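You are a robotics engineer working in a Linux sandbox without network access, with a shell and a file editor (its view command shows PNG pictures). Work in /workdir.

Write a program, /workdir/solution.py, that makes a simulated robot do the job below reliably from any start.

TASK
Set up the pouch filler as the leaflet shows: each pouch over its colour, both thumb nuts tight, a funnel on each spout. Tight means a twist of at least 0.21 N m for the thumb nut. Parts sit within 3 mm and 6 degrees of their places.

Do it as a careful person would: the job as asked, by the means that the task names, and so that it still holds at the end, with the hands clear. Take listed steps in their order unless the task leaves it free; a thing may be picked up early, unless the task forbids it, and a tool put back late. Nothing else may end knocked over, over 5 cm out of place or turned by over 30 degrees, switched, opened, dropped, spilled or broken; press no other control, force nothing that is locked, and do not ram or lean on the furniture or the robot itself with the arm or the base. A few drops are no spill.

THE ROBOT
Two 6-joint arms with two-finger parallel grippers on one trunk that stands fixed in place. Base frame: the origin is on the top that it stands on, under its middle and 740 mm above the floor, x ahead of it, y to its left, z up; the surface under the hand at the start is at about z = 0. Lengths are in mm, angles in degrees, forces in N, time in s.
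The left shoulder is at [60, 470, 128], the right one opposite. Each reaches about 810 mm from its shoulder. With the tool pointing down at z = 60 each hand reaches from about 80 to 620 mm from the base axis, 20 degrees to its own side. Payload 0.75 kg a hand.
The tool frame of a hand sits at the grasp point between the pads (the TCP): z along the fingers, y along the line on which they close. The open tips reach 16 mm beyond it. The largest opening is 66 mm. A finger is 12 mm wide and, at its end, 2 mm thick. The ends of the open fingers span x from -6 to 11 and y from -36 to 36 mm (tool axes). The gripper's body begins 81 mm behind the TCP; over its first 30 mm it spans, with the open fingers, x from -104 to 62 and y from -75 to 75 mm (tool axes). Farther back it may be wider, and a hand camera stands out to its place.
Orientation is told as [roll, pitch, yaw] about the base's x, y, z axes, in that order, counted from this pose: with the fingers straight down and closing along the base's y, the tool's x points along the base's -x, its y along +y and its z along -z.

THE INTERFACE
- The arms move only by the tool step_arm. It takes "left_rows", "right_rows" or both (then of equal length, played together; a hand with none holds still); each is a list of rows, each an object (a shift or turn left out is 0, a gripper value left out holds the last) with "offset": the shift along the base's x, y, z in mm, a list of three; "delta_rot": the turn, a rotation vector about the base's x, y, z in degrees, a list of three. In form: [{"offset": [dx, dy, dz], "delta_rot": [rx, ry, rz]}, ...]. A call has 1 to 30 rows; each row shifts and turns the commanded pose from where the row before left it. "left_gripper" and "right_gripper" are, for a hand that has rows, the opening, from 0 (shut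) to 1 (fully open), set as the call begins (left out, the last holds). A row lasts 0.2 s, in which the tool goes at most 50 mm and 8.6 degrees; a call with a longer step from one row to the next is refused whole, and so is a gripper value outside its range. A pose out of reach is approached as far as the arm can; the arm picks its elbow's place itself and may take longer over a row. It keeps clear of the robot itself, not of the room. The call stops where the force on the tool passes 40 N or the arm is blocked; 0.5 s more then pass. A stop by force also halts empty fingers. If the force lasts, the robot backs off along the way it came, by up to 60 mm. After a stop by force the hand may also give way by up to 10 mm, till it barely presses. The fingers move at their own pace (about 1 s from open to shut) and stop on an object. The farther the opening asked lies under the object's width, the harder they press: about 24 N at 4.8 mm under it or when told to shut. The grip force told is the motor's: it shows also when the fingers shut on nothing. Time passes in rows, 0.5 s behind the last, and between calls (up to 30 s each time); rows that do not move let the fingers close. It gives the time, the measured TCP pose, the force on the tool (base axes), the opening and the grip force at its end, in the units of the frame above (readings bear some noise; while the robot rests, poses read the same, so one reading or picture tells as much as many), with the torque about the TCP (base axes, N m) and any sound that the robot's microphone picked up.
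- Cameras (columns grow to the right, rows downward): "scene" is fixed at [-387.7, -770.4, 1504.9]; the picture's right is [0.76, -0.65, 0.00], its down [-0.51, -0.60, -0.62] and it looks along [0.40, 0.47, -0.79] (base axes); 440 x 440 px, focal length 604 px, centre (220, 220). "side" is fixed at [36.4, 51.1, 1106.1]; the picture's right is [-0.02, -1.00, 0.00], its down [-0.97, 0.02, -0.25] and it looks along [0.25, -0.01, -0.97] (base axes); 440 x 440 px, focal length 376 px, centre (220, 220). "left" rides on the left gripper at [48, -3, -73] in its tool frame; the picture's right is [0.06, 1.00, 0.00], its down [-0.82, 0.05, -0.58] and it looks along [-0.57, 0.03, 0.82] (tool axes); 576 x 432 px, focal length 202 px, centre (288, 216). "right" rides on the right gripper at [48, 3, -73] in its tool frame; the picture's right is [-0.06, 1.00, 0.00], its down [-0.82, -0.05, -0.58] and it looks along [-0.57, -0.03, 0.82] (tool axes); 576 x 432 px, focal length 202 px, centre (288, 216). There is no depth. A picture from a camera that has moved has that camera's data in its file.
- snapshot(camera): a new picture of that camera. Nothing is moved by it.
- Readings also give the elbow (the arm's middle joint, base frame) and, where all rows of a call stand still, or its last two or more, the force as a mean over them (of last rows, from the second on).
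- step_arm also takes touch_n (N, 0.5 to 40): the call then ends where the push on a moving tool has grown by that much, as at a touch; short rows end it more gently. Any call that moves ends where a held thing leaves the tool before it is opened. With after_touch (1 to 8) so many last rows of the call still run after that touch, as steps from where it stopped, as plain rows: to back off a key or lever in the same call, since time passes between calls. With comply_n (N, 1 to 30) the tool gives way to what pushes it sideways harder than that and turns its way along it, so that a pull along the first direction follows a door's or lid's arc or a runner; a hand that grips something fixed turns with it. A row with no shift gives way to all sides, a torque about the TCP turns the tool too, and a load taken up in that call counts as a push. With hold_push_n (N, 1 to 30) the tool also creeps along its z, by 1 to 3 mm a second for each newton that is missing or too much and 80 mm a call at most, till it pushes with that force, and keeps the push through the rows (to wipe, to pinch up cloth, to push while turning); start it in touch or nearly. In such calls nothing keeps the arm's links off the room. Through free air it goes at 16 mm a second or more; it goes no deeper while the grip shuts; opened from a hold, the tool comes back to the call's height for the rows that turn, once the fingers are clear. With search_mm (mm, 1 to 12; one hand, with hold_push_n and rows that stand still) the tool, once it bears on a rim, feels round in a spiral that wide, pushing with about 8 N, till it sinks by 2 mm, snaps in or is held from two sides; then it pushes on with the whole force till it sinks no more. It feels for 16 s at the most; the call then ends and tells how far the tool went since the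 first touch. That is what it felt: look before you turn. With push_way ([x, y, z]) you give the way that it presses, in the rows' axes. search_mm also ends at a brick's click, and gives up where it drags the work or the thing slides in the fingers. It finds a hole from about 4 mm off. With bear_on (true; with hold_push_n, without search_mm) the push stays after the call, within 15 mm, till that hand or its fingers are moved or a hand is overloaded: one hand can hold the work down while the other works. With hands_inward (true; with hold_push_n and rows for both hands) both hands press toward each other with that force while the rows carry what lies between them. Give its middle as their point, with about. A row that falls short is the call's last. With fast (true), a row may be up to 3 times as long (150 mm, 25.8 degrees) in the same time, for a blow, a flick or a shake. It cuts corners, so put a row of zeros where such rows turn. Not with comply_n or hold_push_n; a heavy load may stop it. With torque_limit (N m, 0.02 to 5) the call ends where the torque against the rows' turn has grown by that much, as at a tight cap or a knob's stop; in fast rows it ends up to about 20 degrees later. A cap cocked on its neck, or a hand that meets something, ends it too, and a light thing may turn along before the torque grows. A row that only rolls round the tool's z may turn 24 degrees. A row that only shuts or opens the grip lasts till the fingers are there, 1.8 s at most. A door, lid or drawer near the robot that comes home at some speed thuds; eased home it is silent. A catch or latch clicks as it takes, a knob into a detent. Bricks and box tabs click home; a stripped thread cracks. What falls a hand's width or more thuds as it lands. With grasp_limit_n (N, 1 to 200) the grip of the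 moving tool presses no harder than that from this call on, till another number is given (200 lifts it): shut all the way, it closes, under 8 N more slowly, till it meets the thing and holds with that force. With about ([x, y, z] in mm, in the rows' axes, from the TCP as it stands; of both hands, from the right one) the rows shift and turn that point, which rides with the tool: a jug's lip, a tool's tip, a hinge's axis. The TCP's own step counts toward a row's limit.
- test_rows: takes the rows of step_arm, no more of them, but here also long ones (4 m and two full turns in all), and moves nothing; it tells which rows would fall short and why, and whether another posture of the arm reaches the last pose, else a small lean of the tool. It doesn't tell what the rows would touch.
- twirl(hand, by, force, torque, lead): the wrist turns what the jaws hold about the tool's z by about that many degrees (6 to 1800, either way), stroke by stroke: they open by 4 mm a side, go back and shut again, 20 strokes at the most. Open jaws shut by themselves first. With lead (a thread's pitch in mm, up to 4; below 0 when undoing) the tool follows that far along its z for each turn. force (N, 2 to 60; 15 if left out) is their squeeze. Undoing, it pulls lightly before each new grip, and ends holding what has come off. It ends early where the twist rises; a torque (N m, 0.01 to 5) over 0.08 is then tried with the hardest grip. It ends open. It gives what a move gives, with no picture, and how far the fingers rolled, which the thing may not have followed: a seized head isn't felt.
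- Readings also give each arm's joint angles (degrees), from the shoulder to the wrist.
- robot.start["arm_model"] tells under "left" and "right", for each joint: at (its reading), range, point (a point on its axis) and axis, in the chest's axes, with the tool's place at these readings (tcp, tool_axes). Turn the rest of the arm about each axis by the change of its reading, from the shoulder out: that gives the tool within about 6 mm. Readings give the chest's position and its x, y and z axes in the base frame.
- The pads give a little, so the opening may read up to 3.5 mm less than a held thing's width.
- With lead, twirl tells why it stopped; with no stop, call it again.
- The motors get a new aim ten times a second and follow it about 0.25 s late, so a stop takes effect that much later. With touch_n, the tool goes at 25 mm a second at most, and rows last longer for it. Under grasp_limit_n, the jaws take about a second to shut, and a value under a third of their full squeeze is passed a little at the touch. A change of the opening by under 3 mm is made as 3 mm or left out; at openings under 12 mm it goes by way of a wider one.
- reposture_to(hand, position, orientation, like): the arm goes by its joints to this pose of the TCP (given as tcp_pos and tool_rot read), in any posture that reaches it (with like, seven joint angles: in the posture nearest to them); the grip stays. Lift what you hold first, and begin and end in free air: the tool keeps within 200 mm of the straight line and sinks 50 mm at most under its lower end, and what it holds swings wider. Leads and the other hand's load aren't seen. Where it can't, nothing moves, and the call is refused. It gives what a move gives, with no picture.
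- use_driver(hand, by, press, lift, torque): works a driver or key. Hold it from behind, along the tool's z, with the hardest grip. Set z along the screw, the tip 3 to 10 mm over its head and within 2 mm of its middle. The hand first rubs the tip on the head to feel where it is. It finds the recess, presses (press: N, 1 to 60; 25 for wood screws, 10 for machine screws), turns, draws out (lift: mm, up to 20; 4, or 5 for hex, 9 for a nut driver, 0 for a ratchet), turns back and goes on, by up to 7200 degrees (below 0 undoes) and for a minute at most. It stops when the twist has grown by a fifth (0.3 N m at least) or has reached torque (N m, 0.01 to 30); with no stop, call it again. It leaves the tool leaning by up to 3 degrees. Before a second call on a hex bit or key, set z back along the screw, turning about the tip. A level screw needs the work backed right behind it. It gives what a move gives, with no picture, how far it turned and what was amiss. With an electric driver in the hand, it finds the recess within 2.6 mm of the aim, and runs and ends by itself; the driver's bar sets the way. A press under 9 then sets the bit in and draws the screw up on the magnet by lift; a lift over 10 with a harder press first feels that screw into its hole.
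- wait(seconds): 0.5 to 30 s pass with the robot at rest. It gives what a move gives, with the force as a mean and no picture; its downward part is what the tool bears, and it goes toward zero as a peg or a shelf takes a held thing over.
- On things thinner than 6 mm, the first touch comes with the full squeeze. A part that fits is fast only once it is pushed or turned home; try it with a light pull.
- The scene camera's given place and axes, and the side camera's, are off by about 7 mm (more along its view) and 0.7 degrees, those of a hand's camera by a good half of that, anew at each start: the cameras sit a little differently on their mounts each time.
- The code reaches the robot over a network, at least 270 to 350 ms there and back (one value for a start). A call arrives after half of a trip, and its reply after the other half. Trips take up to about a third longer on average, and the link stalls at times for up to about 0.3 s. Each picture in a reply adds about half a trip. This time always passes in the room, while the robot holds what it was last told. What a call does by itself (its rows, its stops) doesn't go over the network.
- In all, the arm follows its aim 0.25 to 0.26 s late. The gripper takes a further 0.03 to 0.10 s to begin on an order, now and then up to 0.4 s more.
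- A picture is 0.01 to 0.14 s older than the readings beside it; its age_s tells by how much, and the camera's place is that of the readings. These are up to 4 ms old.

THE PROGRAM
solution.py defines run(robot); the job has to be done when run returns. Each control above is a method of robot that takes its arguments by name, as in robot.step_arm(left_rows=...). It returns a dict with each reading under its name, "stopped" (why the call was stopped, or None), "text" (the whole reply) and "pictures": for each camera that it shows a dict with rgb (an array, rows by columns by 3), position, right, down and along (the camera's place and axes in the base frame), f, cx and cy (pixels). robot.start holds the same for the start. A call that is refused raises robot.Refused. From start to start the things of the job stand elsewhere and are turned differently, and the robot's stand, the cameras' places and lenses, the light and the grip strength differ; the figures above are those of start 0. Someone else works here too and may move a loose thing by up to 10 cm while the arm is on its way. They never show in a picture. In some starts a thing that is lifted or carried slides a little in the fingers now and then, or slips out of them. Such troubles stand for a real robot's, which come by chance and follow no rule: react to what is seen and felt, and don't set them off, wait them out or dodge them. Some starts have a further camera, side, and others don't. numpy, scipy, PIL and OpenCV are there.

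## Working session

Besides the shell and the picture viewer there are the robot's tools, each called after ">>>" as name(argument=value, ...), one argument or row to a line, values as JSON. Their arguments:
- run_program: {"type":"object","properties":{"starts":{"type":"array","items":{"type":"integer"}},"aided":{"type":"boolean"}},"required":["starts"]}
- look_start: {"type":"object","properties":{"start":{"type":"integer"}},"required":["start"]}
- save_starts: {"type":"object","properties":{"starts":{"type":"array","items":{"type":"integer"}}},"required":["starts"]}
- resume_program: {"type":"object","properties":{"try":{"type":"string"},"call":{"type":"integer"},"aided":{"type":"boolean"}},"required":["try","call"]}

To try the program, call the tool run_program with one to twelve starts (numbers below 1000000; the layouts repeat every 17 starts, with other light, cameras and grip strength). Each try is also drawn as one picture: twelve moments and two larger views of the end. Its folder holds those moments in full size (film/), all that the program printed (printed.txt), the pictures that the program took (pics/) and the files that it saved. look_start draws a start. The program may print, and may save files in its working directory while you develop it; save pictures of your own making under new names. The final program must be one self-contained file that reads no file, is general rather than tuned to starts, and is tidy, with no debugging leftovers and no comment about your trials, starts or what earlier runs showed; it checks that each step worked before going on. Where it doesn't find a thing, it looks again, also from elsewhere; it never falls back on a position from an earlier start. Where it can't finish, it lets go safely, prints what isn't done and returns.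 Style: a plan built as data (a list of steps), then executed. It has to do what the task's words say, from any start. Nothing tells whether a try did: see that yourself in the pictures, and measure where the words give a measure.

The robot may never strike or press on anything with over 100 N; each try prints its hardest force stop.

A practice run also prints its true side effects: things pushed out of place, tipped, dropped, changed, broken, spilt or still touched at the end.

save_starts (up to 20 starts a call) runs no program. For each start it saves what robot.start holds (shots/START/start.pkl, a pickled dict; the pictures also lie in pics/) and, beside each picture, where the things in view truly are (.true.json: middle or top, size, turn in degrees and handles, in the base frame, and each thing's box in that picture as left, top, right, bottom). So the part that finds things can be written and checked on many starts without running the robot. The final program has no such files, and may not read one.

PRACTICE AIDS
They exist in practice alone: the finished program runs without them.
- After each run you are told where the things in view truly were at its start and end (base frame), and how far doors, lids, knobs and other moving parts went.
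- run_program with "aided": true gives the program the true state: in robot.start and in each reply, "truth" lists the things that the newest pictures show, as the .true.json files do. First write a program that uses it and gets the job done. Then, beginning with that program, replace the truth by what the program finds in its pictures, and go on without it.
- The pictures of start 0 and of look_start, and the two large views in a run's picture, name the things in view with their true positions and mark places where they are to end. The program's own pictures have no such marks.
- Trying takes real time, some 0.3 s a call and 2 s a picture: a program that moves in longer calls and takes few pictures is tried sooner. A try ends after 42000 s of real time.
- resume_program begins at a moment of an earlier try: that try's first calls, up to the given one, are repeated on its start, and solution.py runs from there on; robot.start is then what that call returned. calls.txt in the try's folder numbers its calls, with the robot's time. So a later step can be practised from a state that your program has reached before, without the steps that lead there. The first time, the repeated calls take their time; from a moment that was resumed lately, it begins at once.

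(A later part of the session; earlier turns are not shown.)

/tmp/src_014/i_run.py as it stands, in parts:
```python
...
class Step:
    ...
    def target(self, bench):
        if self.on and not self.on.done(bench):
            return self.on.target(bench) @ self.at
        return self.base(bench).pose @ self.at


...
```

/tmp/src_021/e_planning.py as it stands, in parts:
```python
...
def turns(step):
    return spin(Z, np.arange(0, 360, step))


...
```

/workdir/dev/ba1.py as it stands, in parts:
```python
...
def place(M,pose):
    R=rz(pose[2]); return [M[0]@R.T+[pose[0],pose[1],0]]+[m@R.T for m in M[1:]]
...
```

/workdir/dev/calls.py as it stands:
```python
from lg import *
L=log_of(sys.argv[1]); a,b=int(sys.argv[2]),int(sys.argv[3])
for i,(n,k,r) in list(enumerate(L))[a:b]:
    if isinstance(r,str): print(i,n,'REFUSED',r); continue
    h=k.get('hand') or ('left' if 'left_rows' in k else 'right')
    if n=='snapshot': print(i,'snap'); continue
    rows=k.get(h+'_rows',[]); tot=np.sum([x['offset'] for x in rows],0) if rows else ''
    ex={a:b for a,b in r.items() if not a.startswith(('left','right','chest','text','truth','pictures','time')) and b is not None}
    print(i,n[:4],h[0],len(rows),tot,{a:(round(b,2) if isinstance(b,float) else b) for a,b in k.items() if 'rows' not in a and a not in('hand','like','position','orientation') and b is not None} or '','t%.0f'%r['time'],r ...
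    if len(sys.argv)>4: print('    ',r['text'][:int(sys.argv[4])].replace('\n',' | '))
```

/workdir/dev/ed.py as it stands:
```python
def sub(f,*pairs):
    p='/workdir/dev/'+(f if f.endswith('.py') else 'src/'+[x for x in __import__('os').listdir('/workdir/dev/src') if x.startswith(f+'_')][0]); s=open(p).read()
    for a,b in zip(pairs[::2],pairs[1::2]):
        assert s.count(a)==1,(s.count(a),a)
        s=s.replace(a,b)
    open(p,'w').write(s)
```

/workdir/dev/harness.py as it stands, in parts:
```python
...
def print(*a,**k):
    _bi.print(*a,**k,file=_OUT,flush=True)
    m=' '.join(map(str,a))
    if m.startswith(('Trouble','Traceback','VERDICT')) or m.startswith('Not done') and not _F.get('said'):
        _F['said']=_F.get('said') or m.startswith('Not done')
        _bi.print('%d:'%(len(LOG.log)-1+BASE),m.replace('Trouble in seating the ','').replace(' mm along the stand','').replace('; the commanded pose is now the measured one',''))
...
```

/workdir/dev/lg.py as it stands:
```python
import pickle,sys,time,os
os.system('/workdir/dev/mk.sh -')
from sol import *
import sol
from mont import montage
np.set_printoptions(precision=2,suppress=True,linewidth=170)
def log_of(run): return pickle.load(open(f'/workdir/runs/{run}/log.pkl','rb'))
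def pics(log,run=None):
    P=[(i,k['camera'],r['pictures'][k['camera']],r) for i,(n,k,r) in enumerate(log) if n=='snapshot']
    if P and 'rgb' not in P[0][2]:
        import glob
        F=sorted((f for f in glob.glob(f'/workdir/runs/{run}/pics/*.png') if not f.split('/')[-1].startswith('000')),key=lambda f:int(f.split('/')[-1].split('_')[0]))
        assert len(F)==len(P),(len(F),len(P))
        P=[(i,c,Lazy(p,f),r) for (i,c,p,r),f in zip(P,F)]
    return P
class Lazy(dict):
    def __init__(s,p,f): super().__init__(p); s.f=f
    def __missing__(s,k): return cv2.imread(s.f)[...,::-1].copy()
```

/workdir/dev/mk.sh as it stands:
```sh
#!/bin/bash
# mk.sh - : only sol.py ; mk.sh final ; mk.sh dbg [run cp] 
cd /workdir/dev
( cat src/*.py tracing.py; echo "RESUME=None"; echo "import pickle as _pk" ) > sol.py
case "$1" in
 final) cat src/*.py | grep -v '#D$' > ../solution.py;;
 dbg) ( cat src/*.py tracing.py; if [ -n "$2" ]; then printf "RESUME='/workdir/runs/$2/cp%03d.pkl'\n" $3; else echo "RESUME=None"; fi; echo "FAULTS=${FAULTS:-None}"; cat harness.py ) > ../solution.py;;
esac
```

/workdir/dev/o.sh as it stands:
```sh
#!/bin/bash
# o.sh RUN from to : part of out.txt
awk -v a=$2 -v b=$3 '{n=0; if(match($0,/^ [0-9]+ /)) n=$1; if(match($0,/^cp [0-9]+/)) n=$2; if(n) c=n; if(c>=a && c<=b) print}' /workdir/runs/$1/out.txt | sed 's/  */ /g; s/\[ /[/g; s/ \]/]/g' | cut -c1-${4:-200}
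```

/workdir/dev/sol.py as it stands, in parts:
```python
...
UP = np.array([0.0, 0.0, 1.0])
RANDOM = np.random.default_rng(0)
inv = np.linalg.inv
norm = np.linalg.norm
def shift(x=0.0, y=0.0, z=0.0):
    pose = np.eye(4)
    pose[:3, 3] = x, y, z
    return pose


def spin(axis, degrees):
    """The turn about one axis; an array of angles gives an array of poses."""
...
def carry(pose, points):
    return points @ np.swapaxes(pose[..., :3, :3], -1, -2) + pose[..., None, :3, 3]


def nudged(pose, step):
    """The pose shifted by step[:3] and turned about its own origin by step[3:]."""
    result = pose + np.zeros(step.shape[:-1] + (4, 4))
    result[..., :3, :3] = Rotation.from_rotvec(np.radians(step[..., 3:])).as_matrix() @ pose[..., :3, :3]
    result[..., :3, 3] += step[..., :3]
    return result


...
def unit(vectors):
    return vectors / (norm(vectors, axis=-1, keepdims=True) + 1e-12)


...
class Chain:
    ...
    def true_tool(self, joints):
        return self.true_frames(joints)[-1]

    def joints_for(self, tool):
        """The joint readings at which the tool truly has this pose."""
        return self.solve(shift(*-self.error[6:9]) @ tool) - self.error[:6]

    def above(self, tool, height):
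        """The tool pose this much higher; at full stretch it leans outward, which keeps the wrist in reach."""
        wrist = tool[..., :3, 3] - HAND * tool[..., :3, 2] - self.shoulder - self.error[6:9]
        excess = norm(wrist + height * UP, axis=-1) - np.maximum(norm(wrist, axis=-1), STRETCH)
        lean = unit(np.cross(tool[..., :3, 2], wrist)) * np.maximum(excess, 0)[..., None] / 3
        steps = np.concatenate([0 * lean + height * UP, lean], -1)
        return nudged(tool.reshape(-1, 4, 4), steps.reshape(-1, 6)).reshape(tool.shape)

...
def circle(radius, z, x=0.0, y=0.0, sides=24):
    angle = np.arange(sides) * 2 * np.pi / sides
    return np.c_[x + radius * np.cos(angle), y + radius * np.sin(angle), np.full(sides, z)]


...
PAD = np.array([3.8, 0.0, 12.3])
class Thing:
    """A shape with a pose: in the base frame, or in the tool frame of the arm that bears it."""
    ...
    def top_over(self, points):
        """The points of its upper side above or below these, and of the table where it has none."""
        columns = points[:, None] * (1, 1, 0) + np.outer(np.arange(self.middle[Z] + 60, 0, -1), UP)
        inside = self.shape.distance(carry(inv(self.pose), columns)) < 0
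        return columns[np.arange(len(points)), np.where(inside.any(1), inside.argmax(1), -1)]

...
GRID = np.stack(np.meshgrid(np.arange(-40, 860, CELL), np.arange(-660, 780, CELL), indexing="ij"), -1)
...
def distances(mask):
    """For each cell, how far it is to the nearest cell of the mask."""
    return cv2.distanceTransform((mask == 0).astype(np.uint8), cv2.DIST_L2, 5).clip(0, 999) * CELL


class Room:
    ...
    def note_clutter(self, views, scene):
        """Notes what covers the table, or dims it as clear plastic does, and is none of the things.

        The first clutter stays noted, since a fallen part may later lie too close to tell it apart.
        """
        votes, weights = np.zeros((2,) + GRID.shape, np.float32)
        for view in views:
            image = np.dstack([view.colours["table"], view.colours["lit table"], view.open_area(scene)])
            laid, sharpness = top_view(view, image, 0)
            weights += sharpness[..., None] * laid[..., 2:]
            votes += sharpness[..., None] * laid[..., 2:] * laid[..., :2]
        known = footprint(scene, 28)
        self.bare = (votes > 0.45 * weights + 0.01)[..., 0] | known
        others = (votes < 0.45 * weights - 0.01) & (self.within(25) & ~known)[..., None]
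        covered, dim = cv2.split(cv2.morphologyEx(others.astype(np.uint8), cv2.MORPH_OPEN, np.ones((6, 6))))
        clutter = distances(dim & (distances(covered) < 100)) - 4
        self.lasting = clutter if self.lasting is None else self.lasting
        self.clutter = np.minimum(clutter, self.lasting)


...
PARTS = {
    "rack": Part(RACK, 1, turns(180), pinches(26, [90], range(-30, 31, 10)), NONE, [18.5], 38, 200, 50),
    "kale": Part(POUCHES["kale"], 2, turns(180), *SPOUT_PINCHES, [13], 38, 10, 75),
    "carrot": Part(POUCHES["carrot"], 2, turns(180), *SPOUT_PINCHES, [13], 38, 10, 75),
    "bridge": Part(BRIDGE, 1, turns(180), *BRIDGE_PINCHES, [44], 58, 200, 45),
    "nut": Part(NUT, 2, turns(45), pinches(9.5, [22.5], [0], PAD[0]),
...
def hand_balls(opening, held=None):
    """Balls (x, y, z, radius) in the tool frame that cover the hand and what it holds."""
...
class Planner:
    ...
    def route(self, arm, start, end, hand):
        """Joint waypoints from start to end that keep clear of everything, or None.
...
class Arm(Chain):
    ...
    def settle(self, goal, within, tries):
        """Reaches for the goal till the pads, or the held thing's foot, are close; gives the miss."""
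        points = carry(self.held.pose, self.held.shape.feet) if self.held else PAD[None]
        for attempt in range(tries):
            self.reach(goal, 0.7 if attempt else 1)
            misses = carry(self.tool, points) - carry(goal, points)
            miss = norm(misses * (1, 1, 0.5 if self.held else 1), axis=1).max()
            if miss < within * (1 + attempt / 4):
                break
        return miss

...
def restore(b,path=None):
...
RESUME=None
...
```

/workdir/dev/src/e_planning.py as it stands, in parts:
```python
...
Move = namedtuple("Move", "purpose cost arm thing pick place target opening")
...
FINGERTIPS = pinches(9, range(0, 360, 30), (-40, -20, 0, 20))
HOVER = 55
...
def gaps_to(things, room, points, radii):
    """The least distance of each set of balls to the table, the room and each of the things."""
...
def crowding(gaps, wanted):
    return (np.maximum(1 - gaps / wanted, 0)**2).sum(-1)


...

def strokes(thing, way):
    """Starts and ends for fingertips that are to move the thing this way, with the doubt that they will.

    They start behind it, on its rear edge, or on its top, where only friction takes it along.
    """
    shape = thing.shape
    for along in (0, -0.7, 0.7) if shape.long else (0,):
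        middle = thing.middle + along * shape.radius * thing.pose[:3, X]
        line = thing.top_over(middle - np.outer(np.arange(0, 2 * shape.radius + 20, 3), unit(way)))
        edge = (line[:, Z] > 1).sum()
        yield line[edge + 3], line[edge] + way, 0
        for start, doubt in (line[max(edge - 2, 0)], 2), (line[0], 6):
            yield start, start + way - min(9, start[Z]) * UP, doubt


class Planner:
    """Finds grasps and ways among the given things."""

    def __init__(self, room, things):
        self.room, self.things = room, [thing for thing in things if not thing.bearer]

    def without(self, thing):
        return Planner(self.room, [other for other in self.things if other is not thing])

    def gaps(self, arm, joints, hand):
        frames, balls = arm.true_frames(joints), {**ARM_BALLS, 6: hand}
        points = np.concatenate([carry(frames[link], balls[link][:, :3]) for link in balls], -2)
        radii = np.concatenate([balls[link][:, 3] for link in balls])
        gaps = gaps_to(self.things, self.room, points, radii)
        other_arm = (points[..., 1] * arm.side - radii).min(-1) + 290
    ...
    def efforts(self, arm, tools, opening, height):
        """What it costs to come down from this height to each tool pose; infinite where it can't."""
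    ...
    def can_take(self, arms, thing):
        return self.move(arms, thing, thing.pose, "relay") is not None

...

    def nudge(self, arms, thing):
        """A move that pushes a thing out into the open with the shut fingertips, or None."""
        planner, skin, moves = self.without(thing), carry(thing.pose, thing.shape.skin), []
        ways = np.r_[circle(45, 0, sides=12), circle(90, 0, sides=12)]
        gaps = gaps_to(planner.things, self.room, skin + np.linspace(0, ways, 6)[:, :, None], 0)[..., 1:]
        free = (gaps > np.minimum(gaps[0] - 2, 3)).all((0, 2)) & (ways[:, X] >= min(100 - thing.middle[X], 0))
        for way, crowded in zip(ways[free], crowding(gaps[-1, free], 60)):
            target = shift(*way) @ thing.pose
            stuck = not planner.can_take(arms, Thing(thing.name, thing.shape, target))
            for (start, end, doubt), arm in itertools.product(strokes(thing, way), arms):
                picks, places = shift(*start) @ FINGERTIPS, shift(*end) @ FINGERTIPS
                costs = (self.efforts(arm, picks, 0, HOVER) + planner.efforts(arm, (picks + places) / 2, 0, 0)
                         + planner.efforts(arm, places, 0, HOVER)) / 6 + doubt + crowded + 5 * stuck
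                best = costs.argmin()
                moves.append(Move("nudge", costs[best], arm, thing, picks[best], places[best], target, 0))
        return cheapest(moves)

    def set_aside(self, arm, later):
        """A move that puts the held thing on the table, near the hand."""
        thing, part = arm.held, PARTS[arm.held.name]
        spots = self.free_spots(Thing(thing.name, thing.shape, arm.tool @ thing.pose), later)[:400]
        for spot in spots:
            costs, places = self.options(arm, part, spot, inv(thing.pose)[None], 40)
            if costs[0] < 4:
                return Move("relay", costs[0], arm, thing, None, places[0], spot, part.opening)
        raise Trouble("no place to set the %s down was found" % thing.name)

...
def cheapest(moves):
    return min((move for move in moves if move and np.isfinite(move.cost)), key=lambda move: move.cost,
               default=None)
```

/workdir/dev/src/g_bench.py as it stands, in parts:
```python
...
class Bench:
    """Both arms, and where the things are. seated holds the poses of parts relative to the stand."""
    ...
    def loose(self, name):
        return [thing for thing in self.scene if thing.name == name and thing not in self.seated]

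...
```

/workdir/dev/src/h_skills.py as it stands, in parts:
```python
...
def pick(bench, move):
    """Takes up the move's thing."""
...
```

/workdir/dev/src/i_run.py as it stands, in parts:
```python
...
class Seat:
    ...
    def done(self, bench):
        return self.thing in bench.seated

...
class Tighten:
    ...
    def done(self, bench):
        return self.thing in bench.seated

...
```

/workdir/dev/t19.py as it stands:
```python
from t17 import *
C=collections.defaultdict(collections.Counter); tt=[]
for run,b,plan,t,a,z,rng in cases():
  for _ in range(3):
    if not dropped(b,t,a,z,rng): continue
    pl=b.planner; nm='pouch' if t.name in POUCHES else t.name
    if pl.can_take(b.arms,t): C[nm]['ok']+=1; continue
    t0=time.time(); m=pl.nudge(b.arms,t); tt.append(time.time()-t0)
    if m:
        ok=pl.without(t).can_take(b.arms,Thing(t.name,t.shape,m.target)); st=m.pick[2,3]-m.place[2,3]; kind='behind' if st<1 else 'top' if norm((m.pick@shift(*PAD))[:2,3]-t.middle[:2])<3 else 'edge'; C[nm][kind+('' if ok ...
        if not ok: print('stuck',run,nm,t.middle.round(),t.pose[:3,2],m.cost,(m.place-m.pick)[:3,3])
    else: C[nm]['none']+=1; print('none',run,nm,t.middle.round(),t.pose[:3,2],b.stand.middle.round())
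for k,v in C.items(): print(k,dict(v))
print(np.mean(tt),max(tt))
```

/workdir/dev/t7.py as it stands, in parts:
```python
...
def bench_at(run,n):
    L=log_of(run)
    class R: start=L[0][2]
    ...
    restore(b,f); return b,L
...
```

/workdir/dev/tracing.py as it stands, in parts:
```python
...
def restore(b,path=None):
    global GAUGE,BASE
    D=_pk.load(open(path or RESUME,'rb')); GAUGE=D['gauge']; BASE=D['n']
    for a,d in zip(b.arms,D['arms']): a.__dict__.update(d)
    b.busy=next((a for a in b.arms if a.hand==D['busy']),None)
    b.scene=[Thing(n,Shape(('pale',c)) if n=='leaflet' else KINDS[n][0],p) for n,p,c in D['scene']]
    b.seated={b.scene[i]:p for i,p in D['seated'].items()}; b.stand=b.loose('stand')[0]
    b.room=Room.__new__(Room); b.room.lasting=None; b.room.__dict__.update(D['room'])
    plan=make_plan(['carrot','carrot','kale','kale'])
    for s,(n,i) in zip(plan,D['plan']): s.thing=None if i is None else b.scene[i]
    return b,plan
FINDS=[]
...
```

```bash
cd /workdir/dev; cp -r src /tmp/src_024; python t19.py > /tmp/old19.txt 2>&1 &
sleep 5; cd /workdir/dev; python - <<'E'
from ed import sub
s=open('src/e_planning.py').read()
a=s.index('def strokes'); b=s.index('class Planner')
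s=s[:a]+'''def strokes(thing, way):
    """Starts and ends for fingertips that push the thing this way, with the doubt that it follows.

    They start behind it or on its rear edge, in its middle or to one side.
    """
    across = np.cross(UP, unit(way))
    sides = carry(thing.pose, thing.shape.corners) @ across - thing.middle @ across
    back = np.outer(np.arange(-thing.shape.radius, thing.shape.radius + 20, 3), -unit(way))
    for side, doubt in (0, 0), (0.6 * sides.min(), 1), (0.6 * sides.max(), 1):
        line = thing.top_over(thing.middle + side * across + back)
        for edge in np.flatnonzero(line[:, Z] > 1)[-1:]:
            yield line[edge + 4], line[edge + 1] + way, doubt
            yield line[edge - 1], line[edge - 1] + way - min(9, line[edge - 1, Z]) * UP, doubt + 3


def pushed(thing, point, way):
    """The poses that a thing passes while this point of it is moved; pushed off its middle, it turns."""
    poses, reach = [thing.pose], thing.shape.radius / 2
    marks = carry(inv(thing.pose), np.array([thing.middle, point]))
    for _ in range(6):
        middle, point = carry(poses[-1], marks)
        lever = np.cross(UP, point - middle) / reach
        turn = lever @ way / 6 / (1 + lever @ lever)
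        poses.append(shift(*middle + way / 6 - turn * lever) @ spin(Z, np.degrees(turn / reach))
                     @ shift(*-middle) @ poses[-1])
    return np.array(poses)


'''+s[b:]
a=s.index('    def nudge'); b=s.index('    def set_aside')
s=s[:a]+'''    def nudge(self, arms, thing):
        """A move that pushes a thing out into the open with the shut fingertips, or None."""
        planner, moves = self.without(thing), []
        ways = carry(spin(Z, RANDOM.uniform(0, 30)), np.r_[circle(45, 0, sides=12), circle(90, 0, sides=12)])
        for way in ways[ways[:, X] >= min(100 - thing.middle[X], 0)]:
            for start, end, doubt in strokes(thing, way):
                poses = pushed(thing, end - way, way)
                gaps = gaps_to(planner.things, self.room, carry(poses, thing.shape.skin), 0)[:, 1:]
                if (gaps < np.minimum(gaps[0] - 2, 3)).any():
                    continue
                move = cheapest(self.push(arm, thing, start, end, poses[-1]) for arm in arms)
                if move:
                    crowded = crowding(gaps, 60)
                    stuck = not planner.can_take(arms, Thing(thing.name, thing.shape, move.target))
                    if not stuck or crowded[-1] <= crowded[0]:
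                        moves.append(move._replace(cost=move.cost + doubt + crowded[-1] + 5 * stuck))
        return cheapest(moves)

    def push(self, arm, thing, start, end, target):
        """The easiest way for the shut fingertips to push the thing from start to end."""
        planner, picks, places = self.without(thing), shift(*start) @ FINGERTIPS, shift(*end) @ FINGERTIPS
        costs = (self.efforts(arm, picks, 0, HOVER) + planner.efforts(arm, (picks + places) / 2, 0, 0)
                 + planner.efforts(arm, places, 0, HOVER)) / 6
        return Move("nudge", costs.min(), arm, thing, picks[costs.argmin()], places[costs.argmin()], target, 0)

'''+s[b:]
open('src/e_planning.py','w').write(s)
sub('d','''        clutter = distances(dim & (distances(covered) < 100)) - 4
''','''        taken = dim & (distances(covered) < 100)
        clutter = distances(taken) - distances(1 - taken) - 4
''')
E
cat > t21.py <<'E'
from t7 import *
b,L=bench_at('024_start76',349)
c=b.room.clutter; taken=(c<=-4).astype(np.uint8); b.room.clutter=distances(taken)-distances(1-taken)-4
t=b.loose('carrot')[0]
im=cv2.resize(np.dstack([255*(1-taken)]*3).astype(np.uint8),None,fx=4,fy=4,interpolation=cv2.INTER_NEAREST)
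def px(p): return ((p[...,:2]-GRID[0,0]+2)[...,::-1]).round().astype(np.int32)
for o in b.scene:
    if o is not t: cv2.polylines(im,[cv2.convexHull(px(carry(o.pose,o.shape.corners)))],True,(128,128,128))
for k in range(3):
    col=[(0,0,255),(0,160,0),(255,0,0)][k]
    for pc in t.shape.pieces: cv2.polylines(im,[cv2.convexHull(px(carry(t.pose,pc)))],True,col)
    if b.planner.can_take(b.arms,t): print('can take'); break
    t0=time.time(); m=b.planner.nudge(b.arms,t); print(time.time()-t0,m and (m.cost,m.pick[:3,3],m.place[:3,3],m.target[:3,2]))
    if not m: break
    cv2.arrowedLine(im,tuple(px((m.pick@shift(*PAD))[:3,3])),tuple(px((m.place@shift(*PAD))[:3,3])),col,2)
    t.pose=m.target
cv2.imwrite('/workdir/v/a.png',cv2.resize(im[50:550,50:650][::-1,::-1],None,fx=1.4,fy=1.4))
E
python t21.py; wait; tail -8 /tmp/old19.txt
```

```text
5.382641553878784 (np.float64(6.445135109517126), array([ 287.29, -398.51,   33.06]), array([ 257.83, -313.47,   24.06]), array([ 0.98,  0.14, -0.15]))
can take
none 021_start53 pouch [111.  16.  14.] [-0.69 -0.71 -0.14] [364. -10.  70.]
stuck 021_start53 funnel [499.   1.  21.] [-0.94  0.12  0.31] 8.929251090954667 [-27.   -46.77   0.  ]
rack {'ok': 70, 'edge-stuck': 1}
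pouch {'ok': 225, 'behind': 24, 'behind-stuck': 2, 'none': 5, 'edge': 9}
bridge {'ok': 47, 'edge': 2, 'behind': 5}
nut {'ok': 112, 'behind': 2}
funnel {'ok': 180, 'edge-stuck': 1, 'behind-stuck': 4, 'top': 5, 'behind': 7, 'edge': 1}
2.4023086849380944 18.641902446746826
```

View /workdir/v/a.png

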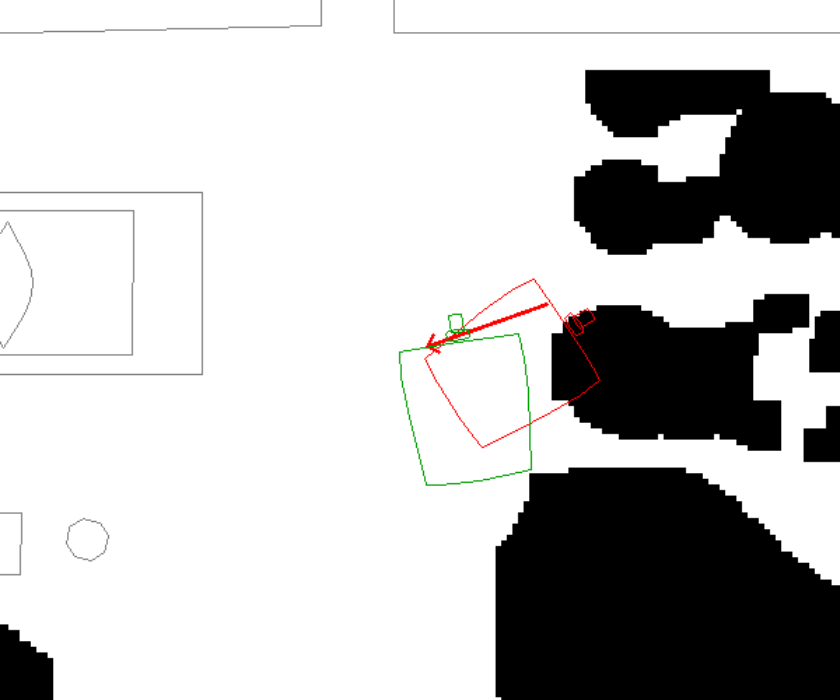

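```bash
cd /workdir/dev; python t19.py > /tmp/new19.txt 2>&1 &
sleep 4; cd /workdir/dev; cat > t28.py <<'E'
from t7 import *
import re,collections
S=collections.defaultdict(list)
for f in sorted(glob.glob('/workdir/runs/024*/out.txt'))[::2]:
    run=f.split('/')[-2]; txt=open(f).read(); L=log_of(run)
    class R: start=L[0][2]
    for m in list(re.finditer(r'cp (\d+) STEP (\w+) (\w+) \S+ \[ *(\S+) +(\S+) *\] \[ *(\S+) +(\S+) *\]',txt))[:12]:
        if m[2] in('kale','nut','funnel') and int(m[1])%3: continue
        b=Bench(R); _,plan=restore(b,f'/workdir/runs/{run}/cp{int(m[1]):03d}.pkl'); a=np.array([float(m[4]),float(m[5])])
        t=min(b.loose(m[2]),key=lambda t:norm(t.middle[:2]-a)); step=next(s for s in plan if s.name==m[2] and not s.done(b))
        mv=b.planner.move(b.arms,t,b.stand.pose@step.at)
        if not mv: continue
        arm=mv.arm; t.pose=inv(mv.pick)@t.pose; t.bearer=arm; arm.held=t; pl=b.planner
        j0=arm.joints_for(arm.above(mv.pick,HOVER)); j1=arm.joints_for(arm.above(mv.place,PARTS[t.name].entry)); hand=hand_balls(20,t)
        t0=time.time(); way=pl.route(arm,j0,j1,hand); dt=time.time()-t0
        if way is None: print('none',run,m[1]); continue
        P=np.array([j0,*way]); J=np.concatenate([np.linspace(p,q,20) for p,q in zip(P,P[1:])]); T=arm.true_tool(J)
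        rows=np.maximum(norm(np.diff(T[:,:3,3],axis=0),axis=1)/25,abs(np.diff(J,axis=0)).max(1)/7)
        load=carry(T[1:]@t.pose,t.shape.skin[::2]); h=load[...,2].min(-1)
        loose=[o for o in pl.things if o.name in PARTS and o not in b.seated]
        g=gaps_to(loose,b.room,np.minimum(load,(np.inf,np.inf,8)),0)[:,1:]; over=(g[:,1:]<10).any(1)
        gs=gaps_to([b.stand],b.room,np.minimum(load,(np.inf,np.inf,8)),0)[:,2]<10
        S[t.name].append((rows.sum(),rows@h/rows.sum(),h.max(),rows@over,rows@(over*h/100),rows@gs,len(way),pl.gaps(arm,J,hand)[5:-5,1:].min(),dt))
print('rows meanh maxh over over*h overstand legs gap dt')
for k,v in S.items(): print(k,len(v),np.mean(v,0).round(1))
E
python t28.py; wait; cat /tmp/new19.txt | cut -c1-150
```

```text
rows meanh maxh over over*h overstand legs gap dt
rack 6 [ 30.2 100.4 145.3  10.6   9.8  21.8   6.   16.5  12.3]
kale 5 [ 20.1  86.1 107.2   3.6   2.9   7.8   3.4  31.    8.7]
carrot 14 [ 15.5  84.  105.1   3.2   3.1   6.7   2.9  27.9   0.9]
bridge 8 [ 18.9 124.4 189.9   4.    5.4   6.3   3.9  25.9   2. ]
funnel 4 [ 22.1 129.5 206.3   0.    0.    5.9   3.8  24.    0.2]
nut 2 [ 12.8 138.1 182.8   0.9   1.6   5.7   2.5  26.7   0.3]
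none 020_start36 pouch [253. -95.  14.] [-0.32  0.94 -0.14] [364.  -9.  70.]
none 020_start38 funnel [420. 214.  21.] [-0.31 -0.9   0.31] [354.  -5.  70.]
stuck 020_start39 bridge [300.  63.   5.] [0. 0. 1.] 11.59642628941122 [-26.17 -47.23   0.  ]
none 020_start40 funnel [451.  27.  21.] [ 0.18 -0.93  0.31] [361.   5.  70.]
none 021_start46 pouch [ 216. -388.   14.] [-0.96  0.23 -0.14] [361.  -1.  70.]
stuck 021_start48 funnel [465.  29.  21.] [-0.84  0.44  0.31] 7.148493710977428 [ 24.27 -48.24   0.  ]
stuck 021_start54 funnel [443.  45.  21.] [0.17 0.94 0.31] 13.40911211138195 [44.34 -7.69 -9.  ]
rack {'ok': 70, 'edge': 1}
pouch {'ok': 225, 'behind': 34, 'none': 2, 'edge': 4}
bridge {'ok': 47, 'edge': 3, 'behind-stuck': 1, 'behind': 3}
nut {'ok': 112, 'behind': 2}
funnel {'ok': 180, 'none': 2, 'behind': 11, 'behind-stuck': 1, 'edge': 3, 'edge-stuck': 1}
4.602861025754144 26.047682762145996
```

```bash
cd /workdir/dev; python - <<'E'
from ed import sub
sub('e','''            below = gaps_to(self.things, self.room, np.minimum(load, (np.inf, np.inf, 50)), 0)
            risks += (load[..., Z].min(-1) / 70)**2 + 4 * crowding(below[:, 1:].clip(0), 40)
''','''            below = gaps_to(self.things, self.room, np.minimum(load, (np.inf, np.inf, 12)), 0)
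            fall = load[..., Z].min(-1) / 70
            risks += fall**2 + (2 + 3 * fall) * crowding(below[:, 1:].clip(0), 40)
''','''        nodes = arm.joints_for(nudged(anchors, steps))
''','''        if arm.held:
            steps[12::3, Z] = (anchors[:, Z, 3].min() - anchors[12::3, Z, 3]) * RANDOM.uniform(0.5, 1.2, 296)
        nodes = arm.joints_for(nudged(anchors, steps))
''')
E
python t28.py
```

```text
rows meanh maxh over over*h overstand legs gap dt
rack 6 [ 29.9 100.8 143.4  13.4  13.4  19.5   5.2  15.1  18.9]
kale 5 [ 19.3  78.6 106.7   2.6   1.9   8.2   3.8  28.1   8. ]
carrot 14 [14.6 74.7 94.6  1.5  1.2  6.4  2.9 21.4  1. ]
bridge 8 [ 20.4 131.3 198.1   3.    4.5   6.7   4.4  28.    1.3]
funnel 4 [ 22.7 115.  194.4   0.    0.    5.4   3.5  30.1   0.9]
nut 2 [ 11.  135.9 183.2   0.4   0.8   4.5   2.5  22.5   0.1]
```

```bash
cd /workdir/dev; diff -r /tmp/src_023 src | grep -c '^[<>]'; sed -n '/def hazards/,/checked\[i, j\] = checked/p' src/e_planning.py; grep -n "has_slid" src/*.py
```

```text
217
    def hazards(self, arm, joints, hand):
        """The gaps at these joint readings, and the risk there; a load is to stay low and over free table."""
        gaps = self.gaps(arm, joints, hand)
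        risks = 40 * crowding(gaps, 40) + 150 * crowding(gaps, 22)
        if arm.held:
            load = carry(arm.true_tool(joints) @ arm.held.pose, arm.held.shape.skin[::2])
            below = gaps_to(self.things, self.room, np.minimum(load, (np.inf, np.inf, 12)), 0)
            fall = load[..., Z].min(-1) / 70
            risks += fall**2 + (2 + 3 * fall) * crowding(below[:, 1:].clip(0), 40)
        return gaps, risks

    def route(self, arm, start, end, hand):
        """Joint waypoints from start to end that keep clear of everything, or None.

        They are the cheapest path through random postures, whose links are checked as needed.
        """
        least = np.minimum(self.gaps(arm, np.array([start, end]), hand).min(0) - 3, 12)
        steps = RANDOM.normal(size=(900, 6)) * (80, 80, 0, 15, 15, 15) * RANDOM.random((900, 1))
        steps[:, Z] = RANDOM.random(900)**1.5 * 220
        steps[:12] = np.outer(np.repeat(np.arange(1, 7), 2), (0, 0, 30, 0, 0, 0))
        shares = np.resize([0, 1], 900) + np.r_[np.zeros(12), np.resize([0, 0, 1, -1], 888) * RANDOM.random(888)]
        anchors = arm.true_tool(start + np.outer(shares, end - start))
        if arm.held:
            steps[12::3, Z] = (anchors[:, Z, 3].min() - anchors[12::3, Z, 3]) * RANDOM.uniform(0.5, 1.2, 296)
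        nodes = arm.joints_for(nudged(anchors, steps))
        nodes = np.r_[[start, end], nodes[leeway(nodes).min(1) > 0]]
        gaps, risks = self.hazards(arm, nodes, hand)
        nodes, risks = [values[(gaps > least).all(1)][:200] for values in (nodes, risks)]
        lengths = norm((nodes[:, None] - nodes) * (1, 1, 1, 0.3, 0.5, 0.2), axis=-1)
        costs = 20 + lengths * (1 + (risks[:, None] + risks) / 2)
        checked = np.eye(len(nodes), dtype=bool)
        while True:
            totals, after = dijkstra(costs, indices=1, return_predecessors=True, directed=False)
            if not np.isfinite(totals[0]):
                return None
            path = [0]
            while path[-1] != 1:
                path.append(after[path[-1]])
            links = [link for link in zip(path, path[1:]) if not checked[link]]
            if not links:
                return list(nodes[path[1:]])
            for i, j in links:
                gaps, risks = self.hazards(arm, np.linspace(nodes[i], nodes[j], 4 + int(lengths[i, j] / 2)), hand)
                cost = 20 + lengths[i, j] * (1 + risks.mean())
                costs[i, j] = costs[j, i] = cost if (gaps > least).all() else np.inf
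                checked[i, j] = checked[j, i] = True
src/g_bench.py:264:    def has_slid(self, view, thing):
src/h_skills.py:22:        if thing.shape.long and bench.has_slid(view, thing):
```

```bash
cd /workdir/dev; ./o.sh 024_start94 1020 1200 200 | head -24; echo ----; ./o.sh 024_start77 120 215 200 | head -14; echo ----; ./o.sh 024_start73 440 620 200 | head -24
```

```text
 1025 measure stand s0.96/51 e[0. 0. -0.5] y0.5 t0.0/0 funnel s0.88/7 e[-0.6 0. 0.4] y0.0 t0.9/0 slip [1.6 0.4 -0.1 -0. 0.4 0.1]
 result [-0.1 -0.1 0.1 0.6 0.6 0.]
cp 1026 follow kale 0.19>0.30 kept
 survey kale [352. 161. 72.] 0.19/41
 survey carrot [355. 105. 71.] 0.59/101
Trouble in checking the finished filler: a part has left its seat
 survey carrot [358. 49. 71.] 0.60/97
scene sta[354 134] hol[440 403] kal[352 161] gauge [-3.4 6.]
cp 1138 cp 1138 survey carrot [354. 105. 71.] 0.55/102
 follow kale 0.26>0.32 kept
 survey kale [352. 161. 70.] 0.26/42
cp 1170 VERDICT r1.0 b0.0 p1.1y-2 f0.4 p0.5y2 f1.1 p1.1y2 f1.1 p0.5 f1.1 n1.2 n1.6 cpu 163
----
 123 measure stand s0.99/74 e[0. 0. -0.6] y0.4 t0.0/0 rack s0.97/79 e[-0.1 -0.3 0.3] y1.4 t0.2/0 slip [-0.6 0.6 -0.2 -0. 0.1 0.1]
 result [-0.2 -0.3 -0.1 0.1 0.1 -0.]
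cp 124 STEP kale left 2.3 [211. -203.] [350. 214.] lean 40>40 tilt 0>0
 129 approach kale s0.95/67 e[4. -2.3 -0.3] y1.0 t0.0/0 slip [0.3 -0.8 0.2 -0.1 0. -0.]
 132 approach kale s0.96/82 e[4. -2.2 -0.] y1.5 t0.0/0 slip [0.6 -0.7 0.8 -0.1 0.2 -0.1]
 135 approach kale s0.96/90 e[4.2 -2.2 0.3] y1.4 t0.0/0 slip [0.5 -0.6 0.7 -0.2 0.3 -0.]
 missed 0.0 [1.1 0.2 3.9]
 follow kale 0.39>0.92 [1.5 1.4 -1.4 2. -0.1 -25.4]
 147 approach kale s0.96/63 e[5. -1.6 -0.9] y0.8 t2.0/0 slip [0.2 -0.4 0.3 -0.2 -0. -0.]
Trouble in seating the kale at +86 mm along the stand: a pose is out of reach
 survey funnel [103. 283. 28.] 0.55/174
scene bri[203 47] sta[354 134] hol[441 402] kal[471 -222] car[455 -139] car[337 -232] nut[121 112] nut[567 -131] fun[569 399] fun[401 568] fun[103 283] fun[546 529] kal[220 -214] gauge [-3.1 5.8]
----
cp 482 RELAY carrot right 4.9 [453. -62.] [426. -299.] lean 11>12 tilt 99>98
 487 approach carrot s0.92/63 e[1.4 -0.2 3.5] y0.4 t98.3/99 slip [1.1 -0.2 -0.8 -0.1 0. 0.]
 490 approach carrot s0.98/62 e[1.5 0.7 5.7] y0.4 t96.1/99 slip [1.3 -0. -0.2 -0. -0. 0.]
 493 approach carrot s0.94/64 e[2. 0.5 4.9] y0.3 t96.7/99 slip [1.6 -0.2 -0.3 0. 0. 0.1]
 missed 9.9 [-0.6 1.2 3.6]
 505 approach carrot s0.88/64 e[-0.1 2.1 6.4] y-0.2 t96.8/99 slip [-0. 1. 1.5 0.2 0.1 0.]
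 508 approach carrot s0.96/60 e[0. 1.8 6.2] y-0.3 t96.6/99 slip [0.3 0.3 0.3 0. -0. 0.]
 511 approach carrot s0.90/62 e[0. 1.5 5.] y-0.3 t97.5/99 slip [0.4 0.1 0.1 0. 0. 0.]
 gripped 10.9 [-0.8 -1.7 -0.3] 10.1
 522 pick carrot s0.50/19 e[-0.4 0.9 6.7] y-0.3 t97.7/99 slip [0.1 1. 1.8 0.2 -0. 0.1]
 526 put_down carrot s0.28/19 e[-0.4 -0.6 7.8] y0.1 t97.9/99 slip [-1.4 0.4 2.6 0. 0.2 0.]
 536 put_down carrot s0.80/46 e[-4.3 0.9 7.9] y1.4 t91.7/99 slip [-3.2 1.2 1.3 0. 0.4 0.]
cp 537 RELAY carrot right 3.1 [417. -307.] [447. -222.] lean 33>60 tilt 92>0
 541 approach carrot s0.93/82 e[0.9 -0.3 0.8] y-0.6 t98.9/99 slip [-0.1 0.1 -0.5 -0.1 0.1 -0.]
 544 approach carrot s0.93/70 e[0.9 -0.4 0.7] y-1.1 t99.4/99 slip [-0.1 0.1 -0.6 0. 0. 0.]
 547 approach carrot s0.87/59 e[0.5 -1. 0.9] y-1.0 t99.4/99 slip [0.1 0.1 -0.2 -0. 0. -0.]
Trouble in seating the carrot at -86 mm along the stand: stopped in row 2 (right hand): the force on the tool passed its limit at 46 N (the readings are from after the stop); the commanded pose is now
scene bri[219 -38] sta[352 11] hol[446 303] nut[508 137] nut[279 -245] fun[466 388] fun[616 357] fun[623 257] fun[83 116] car[447 -264]T98 gauge [1.3 0.8]
```

```bash
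cd /workdir/dev; python calls.py 024_start73 547 556 | cut -c1-220; ./o.sh 024_start73 600 720 160 | head -20
```

```text
547 snap
548 step r 2 [ 0.32 -1.51 -8.69]  t1076 [424.2, -316.9, 29.4] [0.2, 0.9, 0.8] w 37.4 0.0 
549 step r 2 [-1.31  1.38 -6.66]  t1077 [424.2, -317.7, 26.1] [-8.6, -5.2, 13.6] w 37.7 0.4 
550 step r 2 [ 2.1   0.8  -0.48]  t1078 [424.5, -317.7, 26.1] [-14.0, -7.8, 18.3] w 37.7 1.4 
551 step r 2 [ 0.21 -1.69 -2.36]  t1080 [424.6, -317.4, 26.2] [-16.1, -8.5, 22.0] w 38.1 1.9 
552 step r 2 [-0.74  0.17 -2.4 ]  t1081 [424.6, -317.5, 26.0] [-11.6, -6.2, 22.1] w 37.4 0.1 
553 step r 2 [-0.96  1.08 -2.45]  t1082 [425.8, -317.2, 27.0] [-0.4, -0.1, -0.2] w 37.4 0.0 {'stopped': 'stopped in row 2 (right hand): the force on the tool passed its limit at 46 N (the readings are from after the stop
554 repo r 0   t1083 [425.1, -317.2, 26.2] [-2.6, -0.5, 0.8] w 37.7 0.7 {'stops so far': '1, the hardest at 46 N'}
555 step r 2 [-0.68  0.   -0.82]  t1085 [425.4, -317.3, 26.4] [-0.5, -0.8, -0.3] w 37.4 0.0 {'stops so far': '1, the hardest at 46 N'}
cp 628 RELAY carrot right 4.2 [424. -305.] [461. -270.] lean 19>80 tilt 99>0
 634 approach carrot s0.94/75 e[-0.4 1.5 2.5] y0.2 t98.9/99 slip [-1.5 1.9 1.1 -0.1 0.4 -0.2]
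 636 approach carrot s0.87/65 e[1.3 -0.9 2.3] y0.4 t98.5/99 slip [-0. 0. 0.1 -0.1 0. -0.]
 638 approach carrot s0.86/51 e[0.4 -1.6 2.9] y0.7 t98.0/99 slip [0.3 0. -0. -0.1 0. 0.]
 gripped 10.5 [0.1 -1. -1.7] 9.9
 645 pick carrot s0.88/21 e[-1.8 0. 4.5] y0.3 t98.2/100 slip [-1.4 1.6 2.1 0.1 0.2 -0.]
 649 put_down carrot s0.41/8 e[-0.3 -0.4 2.3] y4.4 t0.3/2 slip [0. 0. 0. 0. 0. 0.]
 659 put_down carrot s0.58/29 e[6.4 -0.2 -1.4] y4.3 t0.0/0 slip [-0.4 0.3 2.6 0.1 0.2 0.]
cp 660 STEP carrot right 0.1 [477. -276.] [351. -73.] lean 10>10 tilt 0>0
 665 approach carrot s0.74/72 e[1.1 0.1 -1.3] y0.6 t0.0/0 slip [-0.3 0.9 -0.1 -0.2 -0.1 0.2]
 668 approach carrot s0.75/81 e[0.9 -0.2 -1.] y0.3 t0.0/0 slip [-0.6 0.5 -0.2 -0.1 -0.1 0.1]
 671 approach carrot s0.77/78 e[0.6 -0.1 -0.8] y0.7 t0.0/0 slip [-0.7 0.4 -0.1 -0.2 -0.2 0.1]
 gripped 10.5 [-0.1 -2. -3.3] 11.6
 678 pick carrot s0.17/66 e[1.9 -1.6 -0.2] y-0.3 t0.3/0 slip [-0.4 -0.4 -0.4 -0.1 -0.1 0.]
 683 seat stand s0.97/38 e[0. 0. -0.4] y0.1 t0.1/0 carrot s0.00/52 e[-1.1 -1.1 -0.3] y-0.0 t0.3/0 slip [-1.6 0.5 -0. 0.1 -0.3 -0.]
 686 seat stand s0.74/42 e[0. 0. -0.4] y0.1 t0.1/0 carrot s0.00/52 e[-0.9 -1.1 -0.2] y0.3 t0.1/0 slip [-1.3 0.5 -0.2 0.1 -0.2 -0.]
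 over [-1. 0.9 41.8] z4 [0.1 -0.3 5.1] end [0.2 -0.1 1.9 0.2 -0.2 0.2]
 701 measure stand s0.91/40 e[0. 0. -0.4] y0.1 t0.1/0 carrot s0.81/32 e[-1.1 -0.2 -0.7] y-0.1 t0.1/0 slip [-1.3 0.6 -0. 0. -0.2 -0.1]
 result [-0.8 -0.7 -0.1 -0. -0. -1.3]
cp 702 STEP bridge left 4.9 [219. -41.] [352. 8.] lean 5>5 tilt 0>0
```

```bash
cd /workdir/dev; python - <<'E'
from ed import sub
sub('f','''        """Reaches for the goal till the pads, or the held thing's foot, are close; gives the miss."""''',
'''        """Reaches for the goal till the pads, or the held thing's foot, are close or blocked; gives the miss."""''',
'''            if miss < within * (1 + attempt / 4):''','''            if miss < within * (1 + attempt / 4) or norm(self.reading[self.hand + "_force"]) > 20:''')
s=open('tracing.py').read()
s=s.replace("b.room.__dict__.update(D['room'])\n","""b.room.__dict__.update(D['room'])
    if b.room.clutter.min()>-4.01:
        tk=(b.room.clutter<=-4).astype(np.uint8); b.room.lasting=b.room.clutter=distances(tk)-distances(1-tk)-4
""")
open('tracing.py','w').write(s)
E
./mk.sh dbg 024_start76 349; cat harness.py
```

```text
import pickle as _pk, time as _time, traceback as _tb, builtins as _bi
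np.set_printoptions(precision=2,suppress=True,linewidth=170)
_OUT=open('out.txt','w')
def print(*a,**k):
    _bi.print(*a,**k,file=_OUT,flush=True)
    m=' '.join(map(str,a))
    if m.startswith(('Trouble','Traceback','VERDICT')) or m.startswith('Not done') and not _F.get('said'):
        _F['said']=_F.get('said') or m.startswith('Not done')
        _bi.print('%d:'%(len(LOG.log)-1+BASE),m.replace('Trouble in seating the ','').replace(' mm along the stand','').replace('; the commanded pose is now the measured one',''))
class Logged:
    def __init__(s,robot):
        s._r=robot; s.start=robot.start; s.Refused=robot.Refused; s.log=[('start',{},robot.start)]; s.truth={}
    def __getattr__(s,n):
        f=getattr(s._r,n)
        def g(**k):
            try: r=f(**k)
            except s.Refused as e:
                s.log.append((n,k,str(e))); raise
            s.log.append((n,k,{**r,'pictures':{c:{a:b for a,b in p.items() if a!='rgb'} for c,p in (r.get('pictures') or {}).items()}}))
            if r.get('truth'): s.truth=r['truth']
            return r
        return g
def verdict(T):
    st=[t for t in T if 'stand' in t['name']]
    if not st: return ''
    S=shift(*st[0]['centre'][:2],0)@spin(Z,st[0]['yaw']%180); out=[]
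    for t in T:
        k=[k for k in ('rack','bridge','pouch','nut','small funnel') if k in t['name']]
        if not k: continue
        k=k[0]; p=carry(inv(S),np.array([t['centre']]))[0]
        xs={'rack':[0],'bridge':[0],'nut':[-150,150]}.get(k,SLOTS_X); x=min(xs,key=lambda x:abs(x-p[0]))
        d=p-(x,0,{'rack':28,'bridge':124,'pouch':72,'nut':139}.get(k,148)); y=(t['yaw']-st[0]['yaw']+90*(k=='pouch')+90)%180-90 if k in('rack','bridge','pouch') else 0
        out.append('%s%.1f%s%s'%(k[-6:][0],norm(d),'y%d'%y if abs(y)>1 else '','t%d'%t['tilt'] if t['tilt']>1 else ''))
    return ' '.join(out)
_play=Arm.play; _F=dict(thing=None,left=0,rng=None,n=0)
def _faulty(s,poses,opening=None,**o):
    if FAULTS and s.held and opening is None and len(poses)>=5:
        rng=_F['rng']=_F['rng'] or np.random.default_rng(int(abs(LOG.start['left_tcp_pos'][1]*1000+LOG.start['right_tcp_pos'][0]*10))+FAULTS[2])
        if _F['thing']!=id(s.held.pose) and _F['thing'] is not s.held or _F.get('free'):
            _F.update(thing=s.held,free=False,left=int(rng.integers(2,6)) if rng.random()<FAULTS[0] and _F['n']<FAULTS[1] else -1)
        _F['left']-=1
        if _F['left']==0:
            _F['n']+=1; _play(s,poses[:int(rng.integers(1,len(poses)+1))]); _play(s,[s.aim]*3,min(s.opening+16,66)); _play(s,[s.aim]*3,0)
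            raise Trouble('INJECTED drop of %s at %s'%(s.held.name,(s.tool@s.held.pose)[:3,3].round()))
    if not s.held: _F['free']=True
    return _play(s,poses,opening,**o)
Arm.play=_faulty
_possible=possible_moves
def possible_moves(b,plan,step):
    if FAULTS and FAULTS[3:]:
        for t in b.loose(step.name):
            if tilt_of(t.pose)>60 and t not in strays(b) and not _F.get(t.name): _F[t.name]=1; yield b.planner.nudge(b.arms,t)
    yield from _possible(b,plan,step)
_nudge=nudge
def nudge(b,m):
    T=lambda:[(x['centre'],x['tilt']) for x in LOG.truth or [] if TN.get(m.thing.name,m.thing.name) in x['name'] and norm(x['centre']-m.thing.middle)<110]
    A=T(); _nudge(b,m); print('VERDICT nudge',m.thing.name,(m.place-m.pick)[:3,3].round(),A,T())
_run=run
def run(robot):
    r=Logged(robot); globals()['LOG']=r; t0=_time.process_time()
    try: _run(r)
    except Exception: print('Traceback',_tb.format_exc()[-900:])
    finally: _pk.dump(r.log,open('log.pkl','wb'))
    print('VERDICT',verdict(r.truth),'cpu %.0f'%(_time.process_time()-t0))
```

>>> resume_program(
  try="024_start76",
  call=349,
  aided=true,
)

```text
start 76: the program ran to its end; ended at 666 s after 0 calls; force stops 0; side effects: none; picture: runs/025_start76/film.png
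truly, at the start (base frame, mm): filling stand middle [302.0, 16.0, 71.0], turned -89.0 degrees; pouch rack middle [236.0, 445.0, 20.0], turned -85.0 degrees; blue bridge middle [190.0, -5.0, 5.0], turned -90.0 degrees; empty kale pouch middle [305.0, -257.0, 60.0], turned -172.0 degrees; small funnel middle [544.0, 256.0, 28.0], turned 94.0 degrees; empty kale pouch middle [383.0, -363.0, 60.0], turned 92.0 degrees; small funnel middle [545.0, 340.0, 28.0], turned -95.0 degrees; empty carrot pouch middle [276.0, -349.0, 60.0], turned 12.0 degrees; small funnel middle [310.0, 262.0, 28.0], turned -89.0 degrees; empty carrot pouch middle [424.0, -197.0, 60.0], turned 124.0 degrees; small funnel middle [392.0, 497.0, 28.0], turned -42.0 degrees; thumb nut middle [119.0, -71.0, 10.0], turned 145.0 degrees; thumb nut middle [421.0, 151.0, 10.0], turned 46.0 degrees; funnel holder middle [398.0, 295.0, 7.0], turned -90.0 degrees; leaflet middle [585.0, -14.0, 133.0], turned -88.0 degrees; pusher middle [348.0, -455.0, 39.0], turned -90.0 degrees
truly, at the end (base frame, mm): filling stand middle [302.0, 16.0, 71.0], turned -89.0 degrees; pouch rack middle [303.0, 16.0, 28.0], turned -89.0 degrees; blue bridge middle [116.0, 145.0, 5.0], turned -90.0 degrees; empty kale pouch middle [301.0, 103.0, 72.0], turned -180.0 degrees; small funnel middle [544.0, 256.0, 28.0], turned 94.0 degrees; empty kale pouch middle [303.0, 46.0, 72.0], turned -178.0 degrees; small funnel middle [545.0, 340.0, 28.0], turned -95.0 degrees; empty carrot pouch middle [253.0, -381.0, 15.0], turned -146.0 degrees; small funnel middle [310.0, 262.0, 28.0], turned -89.0 degrees; empty carrot pouch middle [303.0, -11.0, 72.0], turned -179.0 degrees; small funnel middle [392.0, 497.0, 28.0], turned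 -42.0 degrees; thumb nut middle [119.0, -71.0, 10.0], turned 145.0 degrees; thumb nut middle [421.0, 151.0, 10.0], turned 46.0 degrees; pusher middle [348.0, -455.0, 39.0], turned -90.0 degrees; beaker middle [438.0, -465.0, 50.0], turned -90.0 degrees; auger middle [238.0, -460.0, 49.0], turned -90.0 degrees
0: Traceback Traceback (most recent call last):
  File "solution.py", line 2108, in run
    try: _run(r)
         ~~~~^^^
  File "solution.py", line 1975, in run
    bench = Bench(robot)
  File "solution.py", line 1310, in __init__
    self.arms = [Arm(robot, hand) for hand in ("left", "right")]
                 ~~~^^^^^^^^^^^^^
  File "solution.py", line 1109, in __init__
    inv(self.aim) @ read_camera(robot.start["pictures"][hand]))
                                ~~~~~~~~~~~~~~~~~~~~~~~^^^^^^
KeyError: 'right'

0: VERDICT  cpu 0
```

```bash
cd /workdir/dev; python - <<'E'
s=open('harness.py').read()
s=s.replace("s._r=robot; s.start=robot.start;","s._r=robot; s.start=_pk.load(open(RESUME.rsplit('/',1)[0]+'/log.pkl','rb'))[0][2] if RESUME else robot.start;").replace("s.log=[('start',{},robot.start)]","s.log=[('start',{},s.start)]")
open('harness.py','w').write(s)
E
./mk.sh dbg 024_start76 349; sed -n 347,351p /workdir/runs/024_start76/calls.txt | cut -c1-150
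```

```text
347 663.4 s step_arm
348 665.6 s step_arm
349 665.9 s snapshot
350 687.3 s step_arm
351 691.8 s step_arm
```

>>> resume_program(
  try="024_start76",
  call=349,
  aided=true,
)

```text
start 76: the program ran to its end; ended at 2302 s after 821 calls; force stops 0; side effects: none; picture: runs/026_start76/film.png
truly, at the start (base frame, mm): filling stand middle [302.0, 16.0, 71.0], turned -89.0 degrees; pouch rack middle [236.0, 445.0, 20.0], turned -85.0 degrees; blue bridge middle [190.0, -5.0, 5.0], turned -90.0 degrees; empty kale pouch middle [305.0, -257.0, 60.0], turned -172.0 degrees; small funnel middle [544.0, 256.0, 28.0], turned 94.0 degrees; empty kale pouch middle [383.0, -363.0, 60.0], turned 92.0 degrees; small funnel middle [545.0, 340.0, 28.0], turned -95.0 degrees; empty carrot pouch middle [276.0, -349.0, 60.0], turned 12.0 degrees; small funnel middle [310.0, 262.0, 28.0], turned -89.0 degrees; empty carrot pouch middle [424.0, -197.0, 60.0], turned 124.0 degrees; small funnel middle [392.0, 497.0, 28.0], turned -42.0 degrees; thumb nut middle [119.0, -71.0, 10.0], turned 145.0 degrees; thumb nut middle [421.0, 151.0, 10.0], turned 46.0 degrees; funnel holder middle [398.0, 295.0, 7.0], turned -90.0 degrees; leaflet middle [585.0, -14.0, 133.0], turned -88.0 degrees; pusher middle [348.0, -455.0, 39.0], turned -90.0 degrees
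truly, at the end (base frame, mm): filling stand middle [302.0, 16.0, 71.0], turned -90.0 degrees; pouch rack middle [303.0, 16.0, 28.0], turned -90.0 degrees; blue bridge middle [303.0, 16.0, 124.0], turned -89.0 degrees; empty kale pouch middle [302.0, 102.0, 72.0], turned -180.0 degrees; small funnel middle [303.0, 101.0, 148.0], turned 102.0 degrees; empty kale pouch middle [303.0, 45.0, 72.0], turned -178.0 degrees; small funnel middle [303.0, -12.0, 148.0], turned 84.0 degrees; empty carrot pouch middle [304.0, -70.0, 72.0], turned 178.0 degrees; small funnel middle [303.0, 44.0, 148.0], turned -132.0 degrees; empty carrot pouch middle [303.0, -12.0, 72.0], turned -179.0 degrees; small funnel middle [304.0, -69.0, 148.0], turned 78.0 degrees; thumb nut middle [304.0, -134.0, 139.0], turned -102.0 degrees; thumb nut middle [301.0, 166.0, 139.0], turned -73.0 degrees; pusher middle [348.0, -455.0, 39.0], turned -90.0 degrees; auger middle [238.0, -460.0, 49.0], turned -90.0 degrees; beaker middle [438.0, -465.0, 50.0], turned -90.0 degrees
434: VERDICT nudge carrot [-29.  85.  -9.] [] [([233.0, -372.0, 15.0], 99)]
514: VERDICT nudge carrot [-62.  77.   0.] [([233.0, -372.0, 15.0], 99)] [([185.0, -351.0, 15.0], 99)]
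548: carrot at -86: the carrot did not stay where it was set down
1170: VERDICT r1.0 b1.0 p0.5 f1.1 p1.1y2 f1.1 p2.1y-2 f1.1 p1.1 f2.1 n2.0 n1.0 cpu 92
```

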